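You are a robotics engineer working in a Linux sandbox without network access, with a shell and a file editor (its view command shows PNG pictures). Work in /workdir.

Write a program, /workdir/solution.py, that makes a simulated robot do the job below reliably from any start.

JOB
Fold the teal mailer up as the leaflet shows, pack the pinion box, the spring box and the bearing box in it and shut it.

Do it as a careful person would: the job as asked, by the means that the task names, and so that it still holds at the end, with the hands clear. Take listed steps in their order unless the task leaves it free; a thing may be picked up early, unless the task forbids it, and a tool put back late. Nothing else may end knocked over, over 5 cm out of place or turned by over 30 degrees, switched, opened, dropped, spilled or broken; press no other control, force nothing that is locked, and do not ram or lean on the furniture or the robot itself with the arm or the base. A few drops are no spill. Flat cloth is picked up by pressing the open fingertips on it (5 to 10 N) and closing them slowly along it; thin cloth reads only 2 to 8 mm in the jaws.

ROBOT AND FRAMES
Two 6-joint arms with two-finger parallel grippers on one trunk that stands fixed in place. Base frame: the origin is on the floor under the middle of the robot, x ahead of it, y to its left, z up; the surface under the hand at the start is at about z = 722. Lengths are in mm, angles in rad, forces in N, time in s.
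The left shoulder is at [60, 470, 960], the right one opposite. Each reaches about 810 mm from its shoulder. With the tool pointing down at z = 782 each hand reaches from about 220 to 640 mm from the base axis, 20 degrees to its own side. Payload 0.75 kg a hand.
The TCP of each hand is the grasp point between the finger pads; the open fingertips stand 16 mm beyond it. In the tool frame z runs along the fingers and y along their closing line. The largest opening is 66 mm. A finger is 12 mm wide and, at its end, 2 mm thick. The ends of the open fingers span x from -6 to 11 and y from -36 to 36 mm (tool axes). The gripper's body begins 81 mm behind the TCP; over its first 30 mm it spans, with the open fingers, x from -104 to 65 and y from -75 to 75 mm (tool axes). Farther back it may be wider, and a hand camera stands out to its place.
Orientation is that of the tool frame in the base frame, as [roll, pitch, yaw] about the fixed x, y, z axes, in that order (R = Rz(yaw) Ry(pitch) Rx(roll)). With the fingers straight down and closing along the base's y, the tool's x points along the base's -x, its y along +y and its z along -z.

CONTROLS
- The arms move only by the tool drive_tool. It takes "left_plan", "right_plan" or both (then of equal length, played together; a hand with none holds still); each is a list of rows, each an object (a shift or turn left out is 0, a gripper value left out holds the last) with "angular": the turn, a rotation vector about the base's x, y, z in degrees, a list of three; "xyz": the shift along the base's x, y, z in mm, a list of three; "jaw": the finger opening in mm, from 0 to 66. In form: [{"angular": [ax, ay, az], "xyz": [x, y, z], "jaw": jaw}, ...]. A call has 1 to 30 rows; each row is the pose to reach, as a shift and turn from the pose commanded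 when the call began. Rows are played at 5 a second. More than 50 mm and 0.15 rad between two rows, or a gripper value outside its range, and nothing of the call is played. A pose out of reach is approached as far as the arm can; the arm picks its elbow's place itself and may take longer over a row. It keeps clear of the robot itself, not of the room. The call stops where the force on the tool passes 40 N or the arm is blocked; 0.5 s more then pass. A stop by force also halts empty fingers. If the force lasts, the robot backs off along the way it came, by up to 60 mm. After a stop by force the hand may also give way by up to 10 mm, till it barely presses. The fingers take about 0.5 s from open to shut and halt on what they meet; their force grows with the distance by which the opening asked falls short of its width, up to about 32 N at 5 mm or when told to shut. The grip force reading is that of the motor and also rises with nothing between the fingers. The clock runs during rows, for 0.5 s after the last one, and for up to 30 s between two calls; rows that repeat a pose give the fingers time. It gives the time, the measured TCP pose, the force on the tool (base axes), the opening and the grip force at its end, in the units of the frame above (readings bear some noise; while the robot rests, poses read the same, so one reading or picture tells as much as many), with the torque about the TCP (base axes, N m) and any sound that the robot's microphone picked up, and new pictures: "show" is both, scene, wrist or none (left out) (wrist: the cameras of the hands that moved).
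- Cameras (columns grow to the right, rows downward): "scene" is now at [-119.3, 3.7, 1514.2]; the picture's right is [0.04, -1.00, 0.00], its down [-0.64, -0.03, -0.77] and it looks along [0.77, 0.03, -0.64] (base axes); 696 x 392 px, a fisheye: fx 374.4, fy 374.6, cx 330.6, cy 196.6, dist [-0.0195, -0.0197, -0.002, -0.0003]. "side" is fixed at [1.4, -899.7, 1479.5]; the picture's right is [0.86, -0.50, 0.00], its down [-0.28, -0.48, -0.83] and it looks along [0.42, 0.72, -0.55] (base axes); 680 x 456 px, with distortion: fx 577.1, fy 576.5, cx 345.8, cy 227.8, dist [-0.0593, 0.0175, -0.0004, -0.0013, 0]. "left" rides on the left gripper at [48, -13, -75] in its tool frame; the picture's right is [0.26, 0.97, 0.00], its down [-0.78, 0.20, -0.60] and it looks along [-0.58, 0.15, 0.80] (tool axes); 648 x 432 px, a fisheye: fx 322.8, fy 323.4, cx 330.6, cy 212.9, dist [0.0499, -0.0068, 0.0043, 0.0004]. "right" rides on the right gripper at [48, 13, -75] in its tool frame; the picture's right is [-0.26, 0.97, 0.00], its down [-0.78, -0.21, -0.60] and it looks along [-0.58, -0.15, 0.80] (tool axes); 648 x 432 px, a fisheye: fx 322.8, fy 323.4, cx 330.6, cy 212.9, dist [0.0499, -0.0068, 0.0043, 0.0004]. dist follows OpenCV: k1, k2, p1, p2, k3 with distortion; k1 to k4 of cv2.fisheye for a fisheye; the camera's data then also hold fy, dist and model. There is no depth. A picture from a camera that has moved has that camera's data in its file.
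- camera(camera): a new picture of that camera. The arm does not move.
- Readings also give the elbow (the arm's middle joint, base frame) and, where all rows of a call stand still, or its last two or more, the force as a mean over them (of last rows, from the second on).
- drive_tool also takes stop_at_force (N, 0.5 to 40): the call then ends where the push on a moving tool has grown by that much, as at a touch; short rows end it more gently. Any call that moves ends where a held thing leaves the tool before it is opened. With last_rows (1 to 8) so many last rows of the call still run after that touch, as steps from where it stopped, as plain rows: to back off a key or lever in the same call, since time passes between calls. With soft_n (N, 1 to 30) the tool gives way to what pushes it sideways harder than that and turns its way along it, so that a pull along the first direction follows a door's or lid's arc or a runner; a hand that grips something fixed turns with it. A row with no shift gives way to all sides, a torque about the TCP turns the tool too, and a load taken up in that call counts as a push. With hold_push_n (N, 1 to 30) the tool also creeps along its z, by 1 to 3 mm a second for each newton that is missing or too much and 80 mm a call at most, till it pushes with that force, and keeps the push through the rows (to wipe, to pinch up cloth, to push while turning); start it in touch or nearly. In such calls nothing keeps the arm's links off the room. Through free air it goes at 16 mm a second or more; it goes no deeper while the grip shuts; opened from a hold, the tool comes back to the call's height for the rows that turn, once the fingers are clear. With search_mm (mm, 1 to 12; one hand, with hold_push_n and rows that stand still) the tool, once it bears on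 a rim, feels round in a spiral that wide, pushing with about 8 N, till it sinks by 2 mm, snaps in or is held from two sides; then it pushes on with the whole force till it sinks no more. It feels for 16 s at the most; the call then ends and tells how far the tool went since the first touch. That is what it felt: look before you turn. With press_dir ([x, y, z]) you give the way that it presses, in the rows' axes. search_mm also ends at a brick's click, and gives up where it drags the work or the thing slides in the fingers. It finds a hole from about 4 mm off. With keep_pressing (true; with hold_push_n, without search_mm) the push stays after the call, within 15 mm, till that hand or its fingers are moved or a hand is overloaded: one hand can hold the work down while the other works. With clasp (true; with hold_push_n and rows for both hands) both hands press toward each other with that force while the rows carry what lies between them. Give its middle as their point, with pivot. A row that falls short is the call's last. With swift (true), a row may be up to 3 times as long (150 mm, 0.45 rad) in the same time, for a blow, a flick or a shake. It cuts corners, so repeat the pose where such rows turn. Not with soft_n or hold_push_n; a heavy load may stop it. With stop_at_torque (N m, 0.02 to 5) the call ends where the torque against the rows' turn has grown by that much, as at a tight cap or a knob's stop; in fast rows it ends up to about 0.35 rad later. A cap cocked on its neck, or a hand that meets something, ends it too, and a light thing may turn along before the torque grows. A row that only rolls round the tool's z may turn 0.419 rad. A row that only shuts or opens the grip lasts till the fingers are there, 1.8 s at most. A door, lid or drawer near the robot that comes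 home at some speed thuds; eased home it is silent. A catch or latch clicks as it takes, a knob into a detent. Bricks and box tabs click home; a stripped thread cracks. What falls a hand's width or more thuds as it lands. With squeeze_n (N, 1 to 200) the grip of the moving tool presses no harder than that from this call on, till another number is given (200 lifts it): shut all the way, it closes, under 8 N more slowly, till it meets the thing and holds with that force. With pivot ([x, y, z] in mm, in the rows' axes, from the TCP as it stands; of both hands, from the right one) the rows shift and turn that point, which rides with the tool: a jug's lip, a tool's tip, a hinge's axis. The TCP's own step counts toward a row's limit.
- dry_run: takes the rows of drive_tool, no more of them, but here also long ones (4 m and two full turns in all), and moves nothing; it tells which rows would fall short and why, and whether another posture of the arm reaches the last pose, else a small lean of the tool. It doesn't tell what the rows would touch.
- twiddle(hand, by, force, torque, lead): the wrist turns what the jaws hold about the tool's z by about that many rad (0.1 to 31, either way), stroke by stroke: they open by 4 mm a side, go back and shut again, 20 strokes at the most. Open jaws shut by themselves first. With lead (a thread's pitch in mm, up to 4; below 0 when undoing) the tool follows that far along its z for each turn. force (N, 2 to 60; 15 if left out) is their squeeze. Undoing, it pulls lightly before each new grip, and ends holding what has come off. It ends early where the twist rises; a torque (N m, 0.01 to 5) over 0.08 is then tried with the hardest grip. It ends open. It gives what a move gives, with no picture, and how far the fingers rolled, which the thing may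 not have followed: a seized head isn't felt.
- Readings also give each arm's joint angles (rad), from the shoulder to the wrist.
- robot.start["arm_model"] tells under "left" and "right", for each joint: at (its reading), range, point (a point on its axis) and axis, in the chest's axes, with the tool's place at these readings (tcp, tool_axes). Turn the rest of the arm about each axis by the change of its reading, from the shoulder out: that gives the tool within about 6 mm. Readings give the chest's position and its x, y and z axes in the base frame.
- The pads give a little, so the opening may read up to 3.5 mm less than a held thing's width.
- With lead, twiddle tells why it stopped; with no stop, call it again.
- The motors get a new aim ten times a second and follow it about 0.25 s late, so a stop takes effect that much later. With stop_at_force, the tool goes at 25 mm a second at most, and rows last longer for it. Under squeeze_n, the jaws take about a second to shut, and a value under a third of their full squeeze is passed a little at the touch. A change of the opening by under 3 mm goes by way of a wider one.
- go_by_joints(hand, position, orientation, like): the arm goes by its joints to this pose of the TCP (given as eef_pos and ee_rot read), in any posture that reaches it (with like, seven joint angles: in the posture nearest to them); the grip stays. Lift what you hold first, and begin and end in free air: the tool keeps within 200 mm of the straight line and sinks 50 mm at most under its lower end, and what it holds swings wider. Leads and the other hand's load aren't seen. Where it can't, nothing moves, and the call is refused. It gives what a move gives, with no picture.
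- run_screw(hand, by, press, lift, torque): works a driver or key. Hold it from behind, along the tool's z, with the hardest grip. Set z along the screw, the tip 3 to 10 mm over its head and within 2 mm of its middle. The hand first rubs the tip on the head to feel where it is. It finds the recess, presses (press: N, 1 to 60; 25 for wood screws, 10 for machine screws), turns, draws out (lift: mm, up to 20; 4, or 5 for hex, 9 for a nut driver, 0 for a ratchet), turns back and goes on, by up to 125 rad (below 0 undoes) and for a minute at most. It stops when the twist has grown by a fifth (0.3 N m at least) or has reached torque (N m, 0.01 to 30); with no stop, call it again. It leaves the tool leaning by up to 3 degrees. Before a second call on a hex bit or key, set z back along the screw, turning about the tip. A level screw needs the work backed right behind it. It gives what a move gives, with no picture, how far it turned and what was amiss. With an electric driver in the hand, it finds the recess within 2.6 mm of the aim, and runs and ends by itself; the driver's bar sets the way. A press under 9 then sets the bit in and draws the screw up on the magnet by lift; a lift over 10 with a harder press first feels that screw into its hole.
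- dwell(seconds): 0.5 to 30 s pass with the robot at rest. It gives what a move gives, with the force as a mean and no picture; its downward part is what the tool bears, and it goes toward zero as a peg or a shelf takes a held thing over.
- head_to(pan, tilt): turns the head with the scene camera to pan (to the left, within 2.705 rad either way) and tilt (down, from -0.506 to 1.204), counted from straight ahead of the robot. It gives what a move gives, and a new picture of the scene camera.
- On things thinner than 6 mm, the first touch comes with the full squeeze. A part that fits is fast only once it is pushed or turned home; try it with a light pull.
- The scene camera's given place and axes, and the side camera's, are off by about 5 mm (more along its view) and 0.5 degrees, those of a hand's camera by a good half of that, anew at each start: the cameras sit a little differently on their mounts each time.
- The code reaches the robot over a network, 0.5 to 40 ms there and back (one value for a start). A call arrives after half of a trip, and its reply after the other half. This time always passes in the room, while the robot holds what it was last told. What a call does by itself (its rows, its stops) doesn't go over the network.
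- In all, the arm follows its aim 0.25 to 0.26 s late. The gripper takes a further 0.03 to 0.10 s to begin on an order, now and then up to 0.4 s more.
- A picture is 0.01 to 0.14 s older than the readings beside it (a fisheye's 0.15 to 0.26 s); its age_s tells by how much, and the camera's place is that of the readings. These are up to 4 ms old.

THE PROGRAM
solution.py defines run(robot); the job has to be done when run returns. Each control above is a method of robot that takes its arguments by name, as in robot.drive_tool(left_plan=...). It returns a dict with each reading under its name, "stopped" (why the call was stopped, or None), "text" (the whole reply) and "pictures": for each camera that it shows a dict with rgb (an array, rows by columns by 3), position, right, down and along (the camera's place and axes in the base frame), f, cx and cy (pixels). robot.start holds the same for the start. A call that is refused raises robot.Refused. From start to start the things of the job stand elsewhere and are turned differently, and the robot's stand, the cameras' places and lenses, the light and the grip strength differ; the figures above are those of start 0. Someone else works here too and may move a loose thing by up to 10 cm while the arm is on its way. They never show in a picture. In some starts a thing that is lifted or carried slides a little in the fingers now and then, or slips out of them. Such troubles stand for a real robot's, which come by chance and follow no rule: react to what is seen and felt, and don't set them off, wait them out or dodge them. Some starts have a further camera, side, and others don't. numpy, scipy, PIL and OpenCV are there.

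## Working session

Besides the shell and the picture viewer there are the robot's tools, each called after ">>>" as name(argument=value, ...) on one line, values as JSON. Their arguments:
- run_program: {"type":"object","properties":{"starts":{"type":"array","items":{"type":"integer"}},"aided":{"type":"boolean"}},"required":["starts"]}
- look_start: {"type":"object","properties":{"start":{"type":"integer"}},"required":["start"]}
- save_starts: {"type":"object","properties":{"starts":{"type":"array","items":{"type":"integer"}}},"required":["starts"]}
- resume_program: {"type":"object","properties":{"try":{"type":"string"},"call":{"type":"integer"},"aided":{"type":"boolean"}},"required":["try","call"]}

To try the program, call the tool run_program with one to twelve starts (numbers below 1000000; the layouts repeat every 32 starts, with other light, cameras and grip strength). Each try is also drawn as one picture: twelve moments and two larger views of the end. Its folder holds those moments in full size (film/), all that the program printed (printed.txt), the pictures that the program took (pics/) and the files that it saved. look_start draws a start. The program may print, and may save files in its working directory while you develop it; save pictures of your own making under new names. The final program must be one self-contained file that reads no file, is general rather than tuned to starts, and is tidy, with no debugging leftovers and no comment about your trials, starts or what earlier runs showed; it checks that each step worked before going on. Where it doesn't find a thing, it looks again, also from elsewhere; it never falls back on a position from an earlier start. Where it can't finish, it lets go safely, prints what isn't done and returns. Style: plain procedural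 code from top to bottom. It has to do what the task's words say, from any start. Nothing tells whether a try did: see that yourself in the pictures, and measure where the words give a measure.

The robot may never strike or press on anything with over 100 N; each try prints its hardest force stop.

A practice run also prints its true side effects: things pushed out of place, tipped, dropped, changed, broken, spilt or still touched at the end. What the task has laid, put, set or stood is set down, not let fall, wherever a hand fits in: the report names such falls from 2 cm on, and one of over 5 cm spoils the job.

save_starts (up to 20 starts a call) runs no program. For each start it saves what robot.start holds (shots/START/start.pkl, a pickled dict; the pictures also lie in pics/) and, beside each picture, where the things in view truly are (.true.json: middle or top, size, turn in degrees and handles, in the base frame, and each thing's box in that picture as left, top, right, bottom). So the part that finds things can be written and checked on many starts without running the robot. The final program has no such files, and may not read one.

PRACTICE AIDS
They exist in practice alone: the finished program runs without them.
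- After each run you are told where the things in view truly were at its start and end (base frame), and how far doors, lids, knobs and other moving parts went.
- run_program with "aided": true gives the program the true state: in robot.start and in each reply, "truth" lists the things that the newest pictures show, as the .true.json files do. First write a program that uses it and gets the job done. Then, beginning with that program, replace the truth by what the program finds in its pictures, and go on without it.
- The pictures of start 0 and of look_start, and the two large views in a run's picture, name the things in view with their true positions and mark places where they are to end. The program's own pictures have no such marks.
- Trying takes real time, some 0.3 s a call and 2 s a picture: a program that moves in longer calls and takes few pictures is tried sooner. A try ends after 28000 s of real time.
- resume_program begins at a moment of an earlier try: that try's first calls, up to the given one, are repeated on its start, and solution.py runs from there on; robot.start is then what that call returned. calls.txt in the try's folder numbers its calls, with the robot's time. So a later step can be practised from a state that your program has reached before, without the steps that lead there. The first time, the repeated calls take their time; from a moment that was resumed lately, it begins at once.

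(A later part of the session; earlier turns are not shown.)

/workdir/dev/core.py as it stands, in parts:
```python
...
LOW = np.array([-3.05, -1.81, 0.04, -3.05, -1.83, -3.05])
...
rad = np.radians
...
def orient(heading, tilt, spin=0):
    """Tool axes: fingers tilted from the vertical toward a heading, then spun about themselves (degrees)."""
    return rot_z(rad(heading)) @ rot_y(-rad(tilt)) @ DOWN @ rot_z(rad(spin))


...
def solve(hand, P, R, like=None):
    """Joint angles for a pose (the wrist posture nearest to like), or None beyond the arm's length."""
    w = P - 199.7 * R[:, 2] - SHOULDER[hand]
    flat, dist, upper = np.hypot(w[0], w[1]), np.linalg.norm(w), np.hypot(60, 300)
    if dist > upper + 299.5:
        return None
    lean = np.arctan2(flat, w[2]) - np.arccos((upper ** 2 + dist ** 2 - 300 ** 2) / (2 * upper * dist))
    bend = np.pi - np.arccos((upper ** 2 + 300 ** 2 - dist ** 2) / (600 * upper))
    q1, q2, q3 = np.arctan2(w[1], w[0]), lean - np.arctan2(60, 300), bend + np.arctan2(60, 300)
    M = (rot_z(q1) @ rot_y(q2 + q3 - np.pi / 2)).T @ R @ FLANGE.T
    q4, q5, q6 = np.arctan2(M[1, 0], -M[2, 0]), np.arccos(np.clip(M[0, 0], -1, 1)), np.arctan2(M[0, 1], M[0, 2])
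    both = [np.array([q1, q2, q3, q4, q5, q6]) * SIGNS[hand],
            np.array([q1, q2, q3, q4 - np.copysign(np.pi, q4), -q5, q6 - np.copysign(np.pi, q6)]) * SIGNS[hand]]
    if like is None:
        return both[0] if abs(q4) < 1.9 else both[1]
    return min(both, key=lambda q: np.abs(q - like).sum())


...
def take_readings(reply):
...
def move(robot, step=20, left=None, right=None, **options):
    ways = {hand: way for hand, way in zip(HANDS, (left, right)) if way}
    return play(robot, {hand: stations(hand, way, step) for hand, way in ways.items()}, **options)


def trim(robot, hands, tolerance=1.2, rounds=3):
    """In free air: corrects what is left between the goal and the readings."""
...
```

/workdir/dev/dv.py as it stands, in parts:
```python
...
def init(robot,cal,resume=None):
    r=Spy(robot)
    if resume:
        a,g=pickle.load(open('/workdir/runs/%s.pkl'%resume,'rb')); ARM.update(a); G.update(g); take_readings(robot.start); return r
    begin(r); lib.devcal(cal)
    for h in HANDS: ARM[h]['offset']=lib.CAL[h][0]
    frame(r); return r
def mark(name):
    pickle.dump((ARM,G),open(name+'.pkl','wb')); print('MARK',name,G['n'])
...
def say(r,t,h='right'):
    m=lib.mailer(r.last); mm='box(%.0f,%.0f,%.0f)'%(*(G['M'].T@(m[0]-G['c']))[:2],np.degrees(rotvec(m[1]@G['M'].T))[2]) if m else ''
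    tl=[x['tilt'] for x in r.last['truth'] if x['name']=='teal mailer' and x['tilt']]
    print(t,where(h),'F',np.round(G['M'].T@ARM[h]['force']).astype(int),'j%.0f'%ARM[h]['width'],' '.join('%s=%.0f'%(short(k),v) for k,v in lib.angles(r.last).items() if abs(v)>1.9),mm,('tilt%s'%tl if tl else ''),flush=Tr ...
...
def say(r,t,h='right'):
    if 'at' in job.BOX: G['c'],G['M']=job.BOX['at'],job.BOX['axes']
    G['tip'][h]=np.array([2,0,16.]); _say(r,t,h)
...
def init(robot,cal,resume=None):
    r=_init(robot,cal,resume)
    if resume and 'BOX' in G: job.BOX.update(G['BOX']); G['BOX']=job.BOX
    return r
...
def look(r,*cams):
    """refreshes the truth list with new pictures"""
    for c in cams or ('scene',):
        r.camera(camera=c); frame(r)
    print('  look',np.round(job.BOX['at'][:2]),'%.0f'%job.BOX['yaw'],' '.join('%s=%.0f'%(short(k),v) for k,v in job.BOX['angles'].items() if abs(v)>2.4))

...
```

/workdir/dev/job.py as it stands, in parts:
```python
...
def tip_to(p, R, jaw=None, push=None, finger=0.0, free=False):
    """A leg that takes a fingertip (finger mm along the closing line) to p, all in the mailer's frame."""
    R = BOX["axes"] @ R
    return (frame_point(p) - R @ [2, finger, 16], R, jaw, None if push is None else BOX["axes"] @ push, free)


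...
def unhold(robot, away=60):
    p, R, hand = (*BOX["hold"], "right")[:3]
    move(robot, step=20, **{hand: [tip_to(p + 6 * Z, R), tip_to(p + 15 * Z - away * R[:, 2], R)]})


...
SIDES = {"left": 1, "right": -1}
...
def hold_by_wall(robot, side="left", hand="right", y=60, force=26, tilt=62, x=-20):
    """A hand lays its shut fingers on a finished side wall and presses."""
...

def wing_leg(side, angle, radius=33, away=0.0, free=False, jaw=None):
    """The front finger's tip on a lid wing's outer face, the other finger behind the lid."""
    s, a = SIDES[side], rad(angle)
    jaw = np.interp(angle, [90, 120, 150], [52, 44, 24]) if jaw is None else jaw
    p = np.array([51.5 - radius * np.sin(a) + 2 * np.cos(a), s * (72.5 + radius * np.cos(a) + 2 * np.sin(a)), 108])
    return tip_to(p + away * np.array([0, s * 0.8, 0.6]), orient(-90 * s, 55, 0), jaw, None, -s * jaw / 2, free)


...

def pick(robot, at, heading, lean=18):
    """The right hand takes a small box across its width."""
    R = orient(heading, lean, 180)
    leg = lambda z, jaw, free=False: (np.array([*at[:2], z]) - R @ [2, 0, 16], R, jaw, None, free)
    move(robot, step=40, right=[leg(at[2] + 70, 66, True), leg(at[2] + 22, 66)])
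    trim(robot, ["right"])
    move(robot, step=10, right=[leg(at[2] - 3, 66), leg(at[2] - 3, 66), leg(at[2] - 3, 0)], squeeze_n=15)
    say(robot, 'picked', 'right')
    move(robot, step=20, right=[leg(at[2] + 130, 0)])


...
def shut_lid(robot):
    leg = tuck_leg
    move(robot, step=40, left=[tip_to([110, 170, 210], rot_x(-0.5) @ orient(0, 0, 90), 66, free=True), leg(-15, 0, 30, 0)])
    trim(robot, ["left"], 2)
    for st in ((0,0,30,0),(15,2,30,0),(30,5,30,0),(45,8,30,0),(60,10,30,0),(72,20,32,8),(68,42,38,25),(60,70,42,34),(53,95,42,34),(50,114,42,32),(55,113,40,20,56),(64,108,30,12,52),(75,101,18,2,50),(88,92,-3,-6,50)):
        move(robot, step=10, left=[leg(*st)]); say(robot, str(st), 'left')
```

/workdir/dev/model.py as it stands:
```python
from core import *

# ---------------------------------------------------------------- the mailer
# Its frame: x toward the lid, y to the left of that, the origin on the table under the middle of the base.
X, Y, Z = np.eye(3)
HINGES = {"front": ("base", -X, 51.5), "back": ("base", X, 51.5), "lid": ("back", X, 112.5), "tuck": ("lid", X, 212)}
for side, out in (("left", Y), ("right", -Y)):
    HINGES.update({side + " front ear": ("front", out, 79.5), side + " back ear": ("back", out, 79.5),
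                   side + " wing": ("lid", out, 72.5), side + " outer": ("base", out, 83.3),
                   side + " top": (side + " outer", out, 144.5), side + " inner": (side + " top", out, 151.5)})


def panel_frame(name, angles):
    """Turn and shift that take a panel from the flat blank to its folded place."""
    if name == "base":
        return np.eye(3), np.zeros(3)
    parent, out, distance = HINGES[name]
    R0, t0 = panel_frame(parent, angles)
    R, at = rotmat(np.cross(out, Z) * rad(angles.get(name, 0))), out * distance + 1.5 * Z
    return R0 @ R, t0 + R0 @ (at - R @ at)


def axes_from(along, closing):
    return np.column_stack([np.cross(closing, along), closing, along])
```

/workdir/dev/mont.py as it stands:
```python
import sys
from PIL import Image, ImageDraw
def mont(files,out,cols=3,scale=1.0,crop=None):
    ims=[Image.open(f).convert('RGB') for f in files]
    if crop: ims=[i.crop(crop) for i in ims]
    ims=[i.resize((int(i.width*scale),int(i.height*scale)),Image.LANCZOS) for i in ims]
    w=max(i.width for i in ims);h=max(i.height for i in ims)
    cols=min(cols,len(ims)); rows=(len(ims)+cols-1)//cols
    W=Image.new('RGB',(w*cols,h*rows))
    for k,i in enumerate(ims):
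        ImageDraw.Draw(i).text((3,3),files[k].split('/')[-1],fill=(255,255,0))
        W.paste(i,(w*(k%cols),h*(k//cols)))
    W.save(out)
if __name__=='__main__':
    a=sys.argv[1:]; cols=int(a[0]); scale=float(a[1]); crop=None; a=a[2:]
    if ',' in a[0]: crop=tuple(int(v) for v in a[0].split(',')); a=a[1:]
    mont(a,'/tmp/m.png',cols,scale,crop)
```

>>> resume_program(try="051_start7", call=229, aided=true)

```text
start 7: the program crashed; ended at 582 s after 31 calls; force stops 0; side effects: none; picture: runs/053_start7/film.png
truly, at the start (base frame, mm): teal mailer middle [361.0, 133.0, 723.0], turned -87.0 degrees; pinion box middle [329.0, -163.0, 734.0], turned -90.0 degrees; teal mailer inside top [365.0, 134.0, 725.0], turned -87.0 degrees; spring box middle [409.0, -164.0, 734.0], turned -90.0 degrees; bearing box middle [487.0, -165.0, 734.0], turned -90.0 degrees; order tray middle [409.0, -164.0, 728.0], turned -90.0 degrees; teal mailer right inner wall middle [372.0, -47.0, 723.0], turned to -0.0 degrees (shut 90.0, open 0.0); green club t-shirt middle [417.0, -344.0, 748.0], its own corners (two of the hem, then the upper outer ends) [[523.0, -395.0, 724.0], [429.0, -300.0, 724.0], [426.0, -331.0, 728.0], [461.0, -433.0, 723.0]], the middle of its top edge [351.0, -328.0, 726.0], 22% lying open; teal mailer right wall top middle [370.0, -14.0, 723.0], turned to -0.0 degrees (shut 90.0, open 0.0); teal mailer right outer wall middle [368.0, 20.0, 723.0], turned to -0.0 degrees (shut 90.0, open 0.0); teal mailer front wall middle [280.0, 129.0, 723.0], turned to 0.0 degrees (shut 90.0, open 0.0); teal mailer right back ear middle [448.0, 36.0, 723.0], turned to 0.0 degrees (shut 90.0, open 0.0); teal mailer right front ear middle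 [287.0, 27.0, 723.0], turned to -0.0 degrees (shut 90.0, open 0.0); teal mailer left front ear middle [275.0, 231.0, 723.0], turned to -0.0 degrees (shut 90.0, open 0.0); teal mailer back wall middle [443.0, 138.0, 723.0], turned to -0.0 degrees (shut 90.0, open 0.0); teal mailer left outer wall middle [355.0, 247.0, 723.0], turned to -0.0 degrees (shut 90.0, open 0.0)
truly, at the end (base frame, mm): teal mailer middle [380.0, 75.0, 723.0], turned -100.0 degrees; pinion box middle [351.0, -151.0, 734.0], turned -90.0 degrees; teal mailer inside top [384.0, 74.0, 725.0], turned -100.0 degrees; spring box middle [385.0, 73.0, 733.0], turned 171.0 degrees; bearing box middle [384.0, 75.0, 749.0], turned 170.0 degrees; order tray middle [410.0, -162.0, 728.0], turned -91.0 degrees; teal mailer right lid wing middle [406.0, -25.0, 834.0], turned to 5.2 degrees (shut 90.0, open 0.0); teal mailer right wall top middle [366.0, -4.0, 784.0], turned to 94.7 degrees (shut 90.0, open 0.0); teal mailer right outer wall middle [366.0, -8.0, 754.0], turned to 89.6 degrees (shut 90.0, open 0.0); teal mailer left lid wing middle [414.0, 139.0, 832.0], turned to 97.0 degrees (shut 90.0, open 0.0); teal mailer left wall top middle [393.0, 154.0, 784.0], turned to 94.3 degrees (shut 90.0, open 0.0); teal mailer lid middle [424.0, 67.0, 834.0], turned to 4.2 degrees (shut 90.0, open 0.0); teal mailer back wall middle [430.0, 66.0, 754.0], turned to 91.3 degrees (shut 90.0, open 0.0); teal mailer tuck flap middle [417.0, 68.0, 910.0], turned to 0.9 degrees (shut 90.0, open 0.0); teal mailer left outer wall middle [394.0, 157.0, 754.0], turned to 89.6 degrees (shut 90.0, open 0.0); teal mailer left inner wall middle [393.0, 150.0, 754.0], turned to 85.0 degrees (shut 90.0, open 0.0)
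truly, parts that move: teal mailer right inner wall turns from 90 (shut) to 0 (open) degrees: -0 at the start, -0 to 88.1 on the way, 84.6 at the end; teal mailer right wall top turns from 90 (shut) to 0 (open) degrees: -0 at the start, -0 to 94.9 on the way, 94.7 at the end; teal mailer right outer wall turns from 90 (shut) to 0 (open) degrees: -0 at the start, -0 to 90.4 on the way, 89.6 at the end; teal mailer front wall turns from 90 (shut) to 0 (open) degrees: 0 at the start, 0 to 86.9 on the way, 86.9 at the end; teal mailer right back ear turns from 90 (shut) to 0 (open) degrees: 0 at the start, 0 to 0 on the way, 0 at the end; teal mailer right front ear turns from 90 (shut) to 0 (open) degrees: -0 at the start, -0 to 90 on the way, 89.4 at the end; teal mailer left front ear turns from 90 (shut) to 0 (open) degrees: -0 at the start, -0 to 90.1 on the way, 89.4 at the end; teal mailer back wall turns from 90 (shut) to 0 (open) degrees: -0 at the start, -0 to 91.3 on the way, 91.3 at the end
  3] j12 LLW=161 RWT=95 RFE=90 RIW=85 ROW=90 LWT=93 FW=87 LIW=86 LOW=90 box(3,-2,1) tilt[1]
wing done [ 48.3 144.9 149.8] F [ 8 -2 -5] j52 RWT=95 RFE=90 RIW=84 ROW=90 FW=87 RLW=-16 LLW=97 BW=90 LWT=93 LIW=86 box(4,-2,0) 
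  look [395.  79.] 0 LBE=89 RO=90 RFE=90 RT=95 front=87 LW=97 LO=90 RI=84 LT=93 back=90 RBE=90 LI=86 RW=-16 LFE=89
MARK a 242
held [-22.3  60.3  63.4] F [-2  1 25] j0 LWT=94 LFE=90 LIW=85 LOW=90 LLW=97 FW=87 BW=90 RLW=-16 RWT=95 RIW=84 box(0,-2,0) 
wing 90 [ 65.5 -92.8 108.7] F [ -4 -11   4] j51 LWT=94 RLW=29 LFE=90 LIW=85 LOW=90 LLW=97 RWT=95 FW=87 lid=9 ROW=90 RIW=84 box(0,-2,0) tilt[1]
wing 150 [ 62.2 -58.5 110.7] F [ -6 -11   3] j23 LWT=94 LFE=90 RLW=21 LIW=85 LOW=90 LLW=97 lid=13 RWT=95 FW=87 RIW=84 box(0,-2,0) tilt[1]
wing pinched [ 60.1 -53.1 109.9] F [ -7 -10   4] j11 LWT=94 LFE=90 RLW=19 LIW=85 LOW=90 LLW=97 lid=11 RWT=95 FW=87 RIW=84 box(0,-2,0) 
wing done [  48.6 -146.   149.2] F [ 8  6 -7] j52 LWT=94 LFE=90 LIW=85 LOW=90 LLW=97 RLW=5 FW=87 lid=4 BW=91 RWT=95 box(-15,-4,-10) 
  look [380.  75.] -10 LBE=89 RO=90 RFE=90 RT=95 front=87 LW=97 LO=90 RI=84 LT=94 back=91 RBE=90 LI=85 RW=5 lid=4 LFE=90
MARK b 259
   NOTE 260 right hand out of reach, approached as far as the arm can: row 11 (row 11: the arm can't take that pose from this posture; short by 4.0 mm and 0.052 rad)
Traceback (most recent call last):
  File "solution.py", line 14, in run
    hold_by_wall(r,'right','right',y=79,force=20,tilt=60); say(r,'held'); look(r,'side'); mark('c')
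    ~~~~~~~~~~~~^^^^^^^^^^^^^^^^^^^^^^^^^^^^^^^^^^^^^^^^^
  File "/workdir/dev/job.py", line 288, in hold_by_wall
    move(robot, step=40, **{hand: [tip_to(p + [0, 30 * s, 50], R, 0, free=True), tip_to(p + 8 * Z, R)]})
    ~~~~^^^^^^^^^^^^^^^^^^^^^^^^^^^^^^^^^^^^^^^^^^^^^^^^^^^^^^^^^^^^^^^^^^^^^^^^^^^^^^^^^^^^^^^^^^^^^^^^
  File "/workdir/dev/core.py", line 203, in move
    return play(robot, {hand: stations(hand, way, step) for hand, way in ways.items()}, **options)
  File "/workdir/dev/core.py", line 197, in play
    raise Trouble(reply["stopped"] or [l for l in reply["text"].split("\n") if "out of reach" in l][0])
core.Trouble: right hand out of reach, approached as far as the arm can: row 11 (row 11: the arm can't take that pose from this posture; short by 4.0 mm and 0.052 rad)
```

```bash
cd /workdir; sed -E 's/ (LWT|RWT|LIW|RIW|LOW|ROW|LFE|RFE|LBE|RBE|LO|RO|LT|RT|LI|RI|FW|front)=[0-9]+//g' runs/053_start7/printed.txt | cut -c1-200; python3 dev/mont.py 3 1.6 170,100,450,320 $(ls runs/053_start7/pics/*side.png | tail -6)
```

```text
   trim right [ 1.6 -0.8 -9.5] -> [ 1.2 -0.3 -0.3] [ 1.5 -0.8 -9.6  0.8  0.5  0.1]
held [-20.6 -59.9  62. ] F [-4 -2 28] j0 RLW=-15 BW=91 box(3,-2,1) 
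   trim left [ 2.9  2.2 -2. ] -> [-1.1 -0.6  1.4] [ 0.1 -0.  -2.8  0.1 -0.5 -0.4]
wing 90 [ 50.7  82.8 107.2] F [ 6  2 -5] j51 LLW=71 RLW=-15 lid=6 box(3,-2,1) tilt[1]
wing 150 [ 45.9  49.  105.5] F [-8  6  3] j24 LLW=139 box(3,-2,1) tilt[1]
wing pinched [ 49.1  47.4 105.9] F [-8  6  3] j12 LLW=161 box(3,-2,1) tilt[1]
wing done [ 48.3 144.9 149.8] F [ 8 -2 -5] j52 RLW=-16 LLW=97 BW=90 box(4,-2,0) 
  look [395.  79.] 0 LW=97 back=90 RW=-16
MARK a 242
held [-22.3  60.3  63.4] F [-2  1 25] j0 LLW=97 BW=90 RLW=-16 box(0,-2,0) 
wing 90 [ 65.5 -92.8 108.7] F [ -4 -11   4] j51 RLW=29 LLW=97 lid=9 box(0,-2,0) tilt[1]
wing 150 [ 62.2 -58.5 110.7] F [ -6 -11   3] j23 RLW=21 LLW=97 lid=13 box(0,-2,0) tilt[1]
wing pinched [ 60.1 -53.1 109.9] F [ -7 -10   4] j11 RLW=19 LLW=97 lid=11 box(0,-2,0) 
wing done [  48.6 -146.   149.2] F [ 8  6 -7] j52 LLW=97 RLW=5 lid=4 BW=91 box(-15,-4,-10) 
  look [380.  75.] -10 LW=97 back=91 RW=5 lid=4
MARK b 259
   NOTE 260 right hand out of reach, approached as far as the arm can: row 11 (row 11: the arm can't take that pose from this posture; short by 4.0 mm and 0.052 rad)
Traceback (most recent call last):
  File "solution.py", line 14, in run
    hold_by_wall(r,'right','right',y=79,force=20,tilt=60); say(r,'held'); look(r,'side'); mark('c')
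    ~~~~~~~~~~~~^^^^^^^^^^^^^^^^^^^^^^^^^^^^^^^^^^^^^^^^^
  File "/workdir/dev/job.py", line 288, in hold_by_wall
    move(robot, step=40, **{hand: [tip_to(p + [0, 30 * s, 50], R, 0, free=True), tip_to(p + 8 * Z, R)]})
    ~~~~^^^^^^^^^^^^^^^^^^^^^^^^^^^^^^^^^^^^^^^^^^^^^^^^^^^^^^^^^^^^^^^^^^^^^^^^^^^^^^^^^^^^^^^^^^^^^^^^
  File "/workdir/dev/core.py", line 203, in move
    return play(robot, {hand: stations(hand, way, step) for hand, way in ways.items()}, **options)
  File "/workdir/dev/core.py", line 197, in play
    raise Trouble(reply["stopped"] or [l for l in reply["text"].split("\n") if "out of reach" in l][0])
core.Trouble: right hand out of reach, approached as far as the arm can: row 11 (row 11: the arm can't take that pose from this posture; short by 4.0 mm and 0.052 rad)
```

View /tmp/m.png

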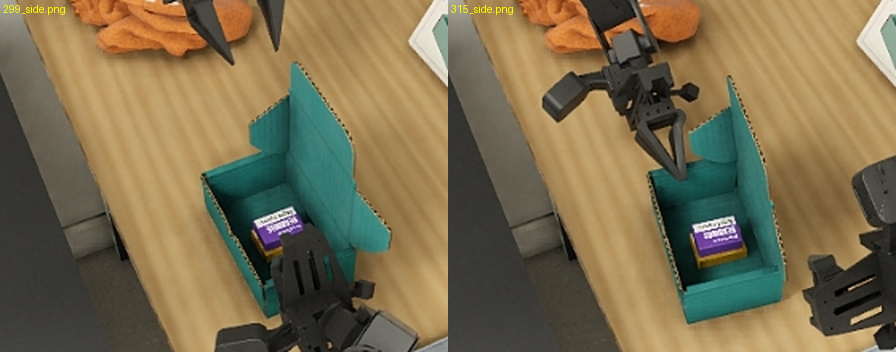

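```bash
cd /workdir; python3 - <<'E'
s=open('dev/core.py').read()
s=s.replace("""        return both[0] if abs(q4) < 1.9 else both[1]""","""        return both[0] if abs(q4) < 2.6 else both[1]""")
open('dev/core.py','w').write(s)
s=open('dev/job.py').read()
a=s.index('def wing_leg'); b=s.index('def pick')
s=s[:a]+'''def wing_leg(side, angle, radius=41, away=0.0, free=False, jaw=None, force=0):
    """The front finger's tip on a lid wing's outer face, the other finger behind the lid."""
    s, a = SIDES[side], rad(angle)
    jaw = np.interp(angle, [90, 120, 150], [62, 54, 30]) if jaw is None else jaw
    along, normal = np.array([-np.sin(a), s * np.cos(a), 0]), np.array([np.cos(a), s * np.sin(a), 0])
    hinge = np.array([51.5 - np.interp(angle, [0, 40, 90, 120], [0, 6, 5, 0]) * (force > 0), s * 72.5, 116])
    return tip_to(hinge + radius * along + 2 * normal + away * np.array([0, s * 0.8, 0.6]), orient(-90 * s, 55, 0),
                  jaw, -force * normal, -s * jaw / 2, free)


def fold_wing(robot, side, hand):
    leg = lambda *a, **k: wing_leg(side, *a, **k)
    move(robot, step=40, **{hand: [leg(-60, 48, 70, True), leg(-60, 48)]})
    trim(robot, [hand], 2)
    for a in (-30, 0, 30, 60, 90, 110, 130, 150):
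        move(robot, step=10, **{hand: [leg(a, force=np.interp(a, [-30, 40, 130, 150], [0, 4, 4, 1]))]})
        say(robot, 'wing %d' % a, hand)
    move(robot, step=8, **{hand: [leg(163, 38, jaw=15)] * 3})
    say(robot, 'wing pinched', hand)
    take_readings(robot.dwell(seconds=8))
    move(robot, step=12, **{hand: [leg(a) for a in (150, 120, 90, 65)] + [leg(65, 41, 70)]})
    say(robot, 'wing done', hand)


'''+s[b:]
open('dev/job.py','w').write(s)
E
cat > solution.py <<'E'
import sys; sys.path.insert(0,'/workdir/dev')
from dv import *
from job import *
from dv import say, trim
def run(robot):
    r=init(robot,7,'053_start7/a'); h='left'
    move(r,step=40,right=[tip_to([0,-200,180],orient(90,50,0),52,free=True)])
    hold_by_wall(r,'left','left'); say(r,'held',h)
    fold_wing(r,'right','right'); look(r,'side'); unhold(r)
    move(r,step=40,left=[tip_to([0,200,200],orient(-90,30,0),66,free=True)]); mark('b')
    hold_by_wall(r,'right','right',y=79,force=20,tilt=60); say(r,'held'); look(r,'side'); mark('c')
    shut_lid(r); look(r,'side')
    move(r,step=10,left=[tip_to([-1,25,120],orient(0,0,90),50,finger=25)]); say(r,'off',h); look(r,'side'); unhold(r)
    take_readings(r.dwell(seconds=10)); look(r,'side')
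E
cat > dev/pr.sh <<'E'
#!/bin/bash
# prints the newest run's log without the angles of finished panels
d=$(ls -d /workdir/runs/* | tail -1); echo $d
sed -E 's/ (LWT|RWT|LIW|RIW|LOW|ROW|LFE|RFE|LBE|RBE|LO|RO|LT|RT|LI|RI|FW|front)=[0-9]+//g' $d/printed.txt | cut -c1-200 | head -${1:-100}
E
chmod +x dev/pr.sh
```

```text
(no output)
```

>>> resume_program(try="053_start7", call=242, aided=true)

```text
start 7: the program ran to its end; ended at 630 s after 53 calls; force stops 0; side effects: mailer lid is still touched; mailer flap is still touched; picture: runs/054_start7/film.png
truly, at the start (base frame, mm): teal mailer middle [361.0, 133.0, 723.0], turned -87.0 degrees; pinion box middle [329.0, -163.0, 734.0], turned -90.0 degrees; teal mailer inside top [365.0, 134.0, 725.0], turned -87.0 degrees; spring box middle [409.0, -164.0, 734.0], turned -90.0 degrees; bearing box middle [487.0, -165.0, 734.0], turned -90.0 degrees; order tray middle [409.0, -164.0, 728.0], turned -90.0 degrees; teal mailer right inner wall middle [372.0, -47.0, 723.0], turned to -0.0 degrees (shut 90.0, open 0.0); green club t-shirt middle [417.0, -344.0, 748.0], its own corners (two of the hem, then the upper outer ends) [[523.0, -395.0, 724.0], [429.0, -300.0, 724.0], [426.0, -331.0, 728.0], [461.0, -433.0, 723.0]], the middle of its top edge [351.0, -328.0, 726.0], 22% lying open; teal mailer right wall top middle [370.0, -14.0, 723.0], turned to -0.0 degrees (shut 90.0, open 0.0); teal mailer right outer wall middle [368.0, 20.0, 723.0], turned to -0.0 degrees (shut 90.0, open 0.0); teal mailer front wall middle [280.0, 129.0, 723.0], turned to 0.0 degrees (shut 90.0, open 0.0); teal mailer right back ear middle [448.0, 36.0, 723.0], turned to 0.0 degrees (shut 90.0, open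 0.0); teal mailer right front ear middle [287.0, 27.0, 723.0], turned to -0.0 degrees (shut 90.0, open 0.0); teal mailer left front ear middle [275.0, 231.0, 723.0], turned to -0.0 degrees (shut 90.0, open 0.0); teal mailer back wall middle [443.0, 138.0, 723.0], turned to -0.0 degrees (shut 90.0, open 0.0); teal mailer left outer wall middle [355.0, 247.0, 723.0], turned to -0.0 degrees (shut 90.0, open 0.0)
truly, at the end (base frame, mm): teal mailer middle [337.0, 58.0, 724.0], turned -51.0 degrees; pinion box middle [351.0, -151.0, 734.0], turned -90.0 degrees; teal mailer inside top [340.0, 60.0, 725.0], turned -51.0 degrees; spring box middle [338.0, 59.0, 733.0], turned -138.0 degrees; bearing box middle [336.0, 58.0, 749.0], turned -139.0 degrees; teal mailer lid middle [373.0, 88.0, 834.0], turned to 2.0 degrees (shut 90.0, open 0.0); teal mailer left lid wing middle [312.0, 128.0, 833.0], turned to 95.4 degrees (shut 90.0, open 0.0); teal mailer tuck flap middle [355.0, 73.0, 901.0], turned to 47.7 degrees (shut 90.0, open 0.0); teal mailer right lid wing middle [405.0, 15.0, 833.0], turned to 78.0 degrees (shut 90.0, open 0.0); teal mailer right wall top middle [388.0, -4.0, 784.0], turned to 94.9 degrees (shut 90.0, open 0.0); teal mailer left wall top middle [286.0, 120.0, 784.0], turned to 93.6 degrees (shut 90.0, open 0.0); teal mailer right outer wall middle [390.0, -7.0, 754.0], turned to 89.6 degrees (shut 90.0, open 0.0); teal mailer right front ear middle [364.0, -24.0, 754.0], turned to 89.4 degrees (shut 90.0, open 0.0); teal mailer right inner wall middle [385.0, -1.0, 754.0], turned to 84.4 degrees (shut 90.0, open 0.0); teal mailer back wall middle [376.0, 90.0, 754.0], turned to 91.3 degrees (shut 90.0, open 0.0); teal mailer left inner wall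 middle [289.0, 117.0, 754.0], turned to 85.7 degrees (shut 90.0, open 0.0)
truly, parts that move: teal mailer right inner wall turns from 90 (shut) to 0 (open) degrees: -0 at the start, -0 to 88.1 on the way, 84.4 at the end; teal mailer right wall top turns from 90 (shut) to 0 (open) degrees: -0 at the start, -0 to 95.9 on the way, 94.9 at the end; teal mailer right outer wall turns from 90 (shut) to 0 (open) degrees: -0 at the start, -0 to 90.4 on the way, 89.6 at the end; teal mailer front wall turns from 90 (shut) to 0 (open) degrees: 0 at the start, 0 to 86.9 on the way, 86.9 at the end; teal mailer right back ear turns from 90 (shut) to 0 (open) degrees: 0 at the start, 0 to 0 on the way, 0 at the end; teal mailer right front ear turns from 90 (shut) to 0 (open) degrees: -0 at the start, -0 to 90 on the way, 89.4 at the end; teal mailer left front ear turns from 90 (shut) to 0 (open) degrees: -0 at the start, -0 to 90.1 on the way, 89.4 at the end; teal mailer back wall turns from 90 (shut) to 0 (open) degrees: -0 at the start, -0 to 91.3 on the way, 91.3 at the end
7  30.3 180.2] F [ 8 -2  1] j66 RWT=95 RFE=90 ROW=90 RLW=77 RIW=84 TF=7 lid=21 FW=87 LLW=97 BW=91 LWT=94 box(-4,1,3) 
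(45, 8, 30, 0) [  7.3  30.  168.3] F [ 8 -3  7] j65 RWT=96 RFE=89 ROW=90 RLW=76 RIW=84 TF=46 lid=22 LLW=97 FW=87 BW=91 LWT=94 box(-12,3,8) 
(60, 10, 30, 0) [-24.8  23.5 131. ] F [ 3 -1  8] j66 TF=78 RWT=95 RFE=89 ROW=90 RIW=84 RLW=78 lid=20 LLW=97 FW=87 LWT=94 BW=91 box(-14,3,9) 
(72, 20, 32, 8) [-21.3  27.3 111.3] F [ 9 -1 11] j66 RWT=95 RFE=89 TF=45 ROW=90 lid=21 RLW=78 RIW=84 LLW=97 LWT=94 FW=87 LIW=86 box(-14,3,9) 
(68, 42, 38, 25) [-37.7  31.2 103.6] F [ 9 -8 -4] j66 RWT=95 RFE=89 LLW=97 lid=21 ROW=90 RLW=78 RIW=84 TF=45 LWT=94 LIW=86 FW=87 box(-32,3,20) tilt[1]
(60, 70, 42, 34) [-33.1  30.5 106.5] F [4 0 4] j66 RWT=95 RFE=89 lid=21 LLW=97 ROW=90 RLW=78 RIW=84 TF=45 LWT=94 LIW=86 FW=87 box(-32,3,21) tilt[1]
(53, 95, 42, 34) [-21.6  27.  111. ] F [-8 11  7] j66 RWT=95 lid=16 RFE=90 LLW=97 ROW=90 RIW=85 RLW=78 TF=55 LWT=94 FW=87 BW=91 box(-31,3,20) tilt[3]
(50, 114, 42, 32) [-10.3  24.8 107.9] F [-7  9  6] j66 lid=12 RWT=95 RFE=89 ROW=90 RIW=84 LLW=97 TF=66 RLW=78 LWT=94 BW=91 FW=87 box(-30,3,20) tilt[2]
(55, 113, 40, 20, 56) [-13.6  24.5  92.3] F [-6  8  4] j56 lid=15 RWT=95 RFE=89 ROW=90 RIW=84 LLW=97 RLW=78 TF=71 LWT=94 BW=91 LIW=86 box(-28,3,18) tilt[1]
(64, 108, 30, 12, 52) [-13.1  26.5  88.7] F [-7 10  9] j54 RWT=95 lid=11 RFE=89 ROW=90 RIW=84 LLW=97 RLW=78 TF=74 LWT=94 BW=91 LIW=86 box(-28,3,18) tilt[1]
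(75, 101, 18, 2, 50) [-6.8 30.5 85.1] F [-7 12 11] j53 RWT=95 RFE=90 ROW=90 RIW=84 LLW=97 RLW=78 TF=83 LWT=94 BW=91 LIW=86 box(-26,3,17) tilt[2]
(88, 92, -3, -6, 50) [-5.3 34.8 78.9] F [-5 13 13] j52 RWT=95 RFE=90 lid=-6 ROW=90 RIW=84 LLW=97 BW=91 LWT=94 RLW=78 TF=91 LBE=90 box(-25,3,17) tilt[2]
  look [370.  80.] 17 LBE=90 RO=90 RFE=90 RT=95 front=87 LW=97 LO=90 RI=84 LT=94 back=91 RBE=90 LI=86 RW=78 tuck=91 lid=-6 LFE=90
   NOTE 289 stopped in row 7 (left hand): the held thing left the tool; the commanded pose is now the measured one
off [-17.7  29.9 117.7] F [-3 12  5] j51 RWT=95 lid=3 LLW=97 RFE=89 RIW=84 ROW=90 RLW=78 TF=59 LWT=94 BW=91 FW=87 box(-37,9,22) tilt[10]
  look [332.  78.] 39 LBE=90 RO=90 RFE=89 RT=95 front=87 LW=97 LO=90 RI=84 LT=94 back=91 RBE=90 LI=86 RW=78 tuck=59 lid=3 LFE=90
   NOTE 292 stopped in row 10 (left hand): the held thing left the tool; the commanded pose is now the measured one
  look [337.  58.] 39 LBE=90 RO=90 RFE=89 RT=95 front=87 LW=95 LO=90 RI=84 LT=94 back=91 RBE=90 LI=86 RW=78 tuck=48 LFE=90
```

```bash
cd /workdir; dev/pr.sh 32; python3 dev/mont.py 3 1.5 170,100,450,320 $(ls runs/054_start7/pics/*side.png | tail -5)
```

```text
/workdir/runs/054_start7
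held [-19.3  59.9  63.4] F [-3  2 27] j0 LLW=97 BW=90 RLW=-16 box(0,-2,0) 
wing -30 [ 107.1 -105.9  112.4] F [12  7 -5] j62 RLW=-9 LLW=97 BW=90 box(0,-2,0) 
wing 0 [  89.8 -115.5  111.6] F [11  6 -5] j62 RLW=4 LLW=97 lid=4 BW=90 box(0,-2,0) 
wing 30 [  64.7 -112.6  109.7] F [12  6 -6] j62 RLW=25 LLW=97 lid=6 BW=91 box(0,-2,0) 
wing 60 [ 50.6 -99.8 111.7] F [12  5 -5] j62 RLW=56 LLW=97 lid=6 box(0,-2,0) 
wing 90 [ 46.1 -80.2 113.1] F [-6 -9  3] j62 RLW=91 LLW=97 lid=4 box(0,-2,0) 
wing 110 [ 48.3 -65.7 114.6] F [ -7 -10   2] j57 RLW=117 LLW=97 box(0,-2,0) 
wing 130 [ 48.1 -49.3 116.6] F [-10  -9   3] j46 RLW=138 lid=-3 LLW=97 box(0,-2,0) 
wing 150 [ 50.1 -41.  115. ] F [ -9 -10   3] j30 RLW=149 lid=-2 LLW=97 BW=88 box(0,-2,0) 
wing pinched [ 52.6 -39.  115.3] F [-6 -7  4] j15 RLW=163 LLW=97 BW=87 box(0,-2,0) 
wing done [  49.  -148.9  155.1] F [ 8  6 -5] j62 LLW=97 RLW=78 BW=86 box(0,-2,0) 
  look [395.  77.] 0 LW=97 back=86 RW=78
MARK b 265
   trim right [-2.7  0.2  3.2] -> [-0.2  0.1  0.8] [ 2.1 -1.8 -8.3  1.1  0.6  0.1]
held [-19.8 -78.2  63.3] F [-6 -3 21] j0 RLW=78 BW=86 box(0,0,0) 
  look [395.  77.] 0 LW=97 back=86 RW=78
MARK c 270
(0, 0, 30, 0) [ 90.8  26.4 192.4] F [12 -6  0] j63 RLW=78 lid=6 LLW=97 BW=88 box(0,0,0) 
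(15, 2, 30, 0) [ 57.3  28.1 188.6] F [12 -7 -3] j66 RLW=78 TF=4 lid=14 LLW=97 BW=91 box(0,0,0) 
(30, 5, 30, 0) [ 30.7  30.3 180.2] F [ 8 -2  1] j66 RLW=77 TF=7 lid=21 LLW=97 BW=91 box(-4,1,3) 
(45, 8, 30, 0) [  7.3  30.  168.3] F [ 8 -3  7] j65 RLW=76 TF=46 lid=22 LLW=97 BW=91 box(-12,3,8) 
(60, 10, 30, 0) [-24.8  23.5 131. ] F [ 3 -1  8] j66 TF=78 RLW=78 lid=20 LLW=97 BW=91 box(-14,3,9) 
(72, 20, 32, 8) [-21.3  27.3 111.3] F [ 9 -1 11] j66 TF=45 lid=21 RLW=78 LLW=97 box(-14,3,9) 
(68, 42, 38, 25) [-37.7  31.2 103.6] F [ 9 -8 -4] j66 LLW=97 lid=21 RLW=78 TF=45 box(-32,3,20) tilt[1]
(60, 70, 42, 34) [-33.1  30.5 106.5] F [4 0 4] j66 lid=21 LLW=97 RLW=78 TF=45 box(-32,3,21) tilt[1]
(53, 95, 42, 34) [-21.6  27.  111. ] F [-8 11  7] j66 lid=16 LLW=97 RLW=78 TF=55 BW=91 box(-31,3,20) tilt[3]
(50, 114, 42, 32) [-10.3  24.8 107.9] F [-7  9  6] j66 lid=12 LLW=97 TF=66 RLW=78 BW=91 box(-30,3,20) tilt[2]
(55, 113, 40, 20, 56) [-13.6  24.5  92.3] F [-6  8  4] j56 lid=15 LLW=97 RLW=78 TF=71 BW=91 box(-28,3,18) tilt[1]
(64, 108, 30, 12, 52) [-13.1  26.5  88.7] F [-7 10  9] j54 lid=11 LLW=97 RLW=78 TF=74 BW=91 box(-28,3,18) tilt[1]
(75, 101, 18, 2, 50) [-6.8 30.5 85.1] F [-7 12 11] j53 LLW=97 RLW=78 TF=83 BW=91 box(-26,3,17) tilt[2]
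(88, 92, -3, -6, 50) [-5.3 34.8 78.9] F [-5 13 13] j52 lid=-6 LLW=97 BW=91 RLW=78 TF=91 box(-25,3,17) tilt[2]
  look [370.  80.] 17 LW=97 back=91 RW=78 tuck=91 lid=-6
```

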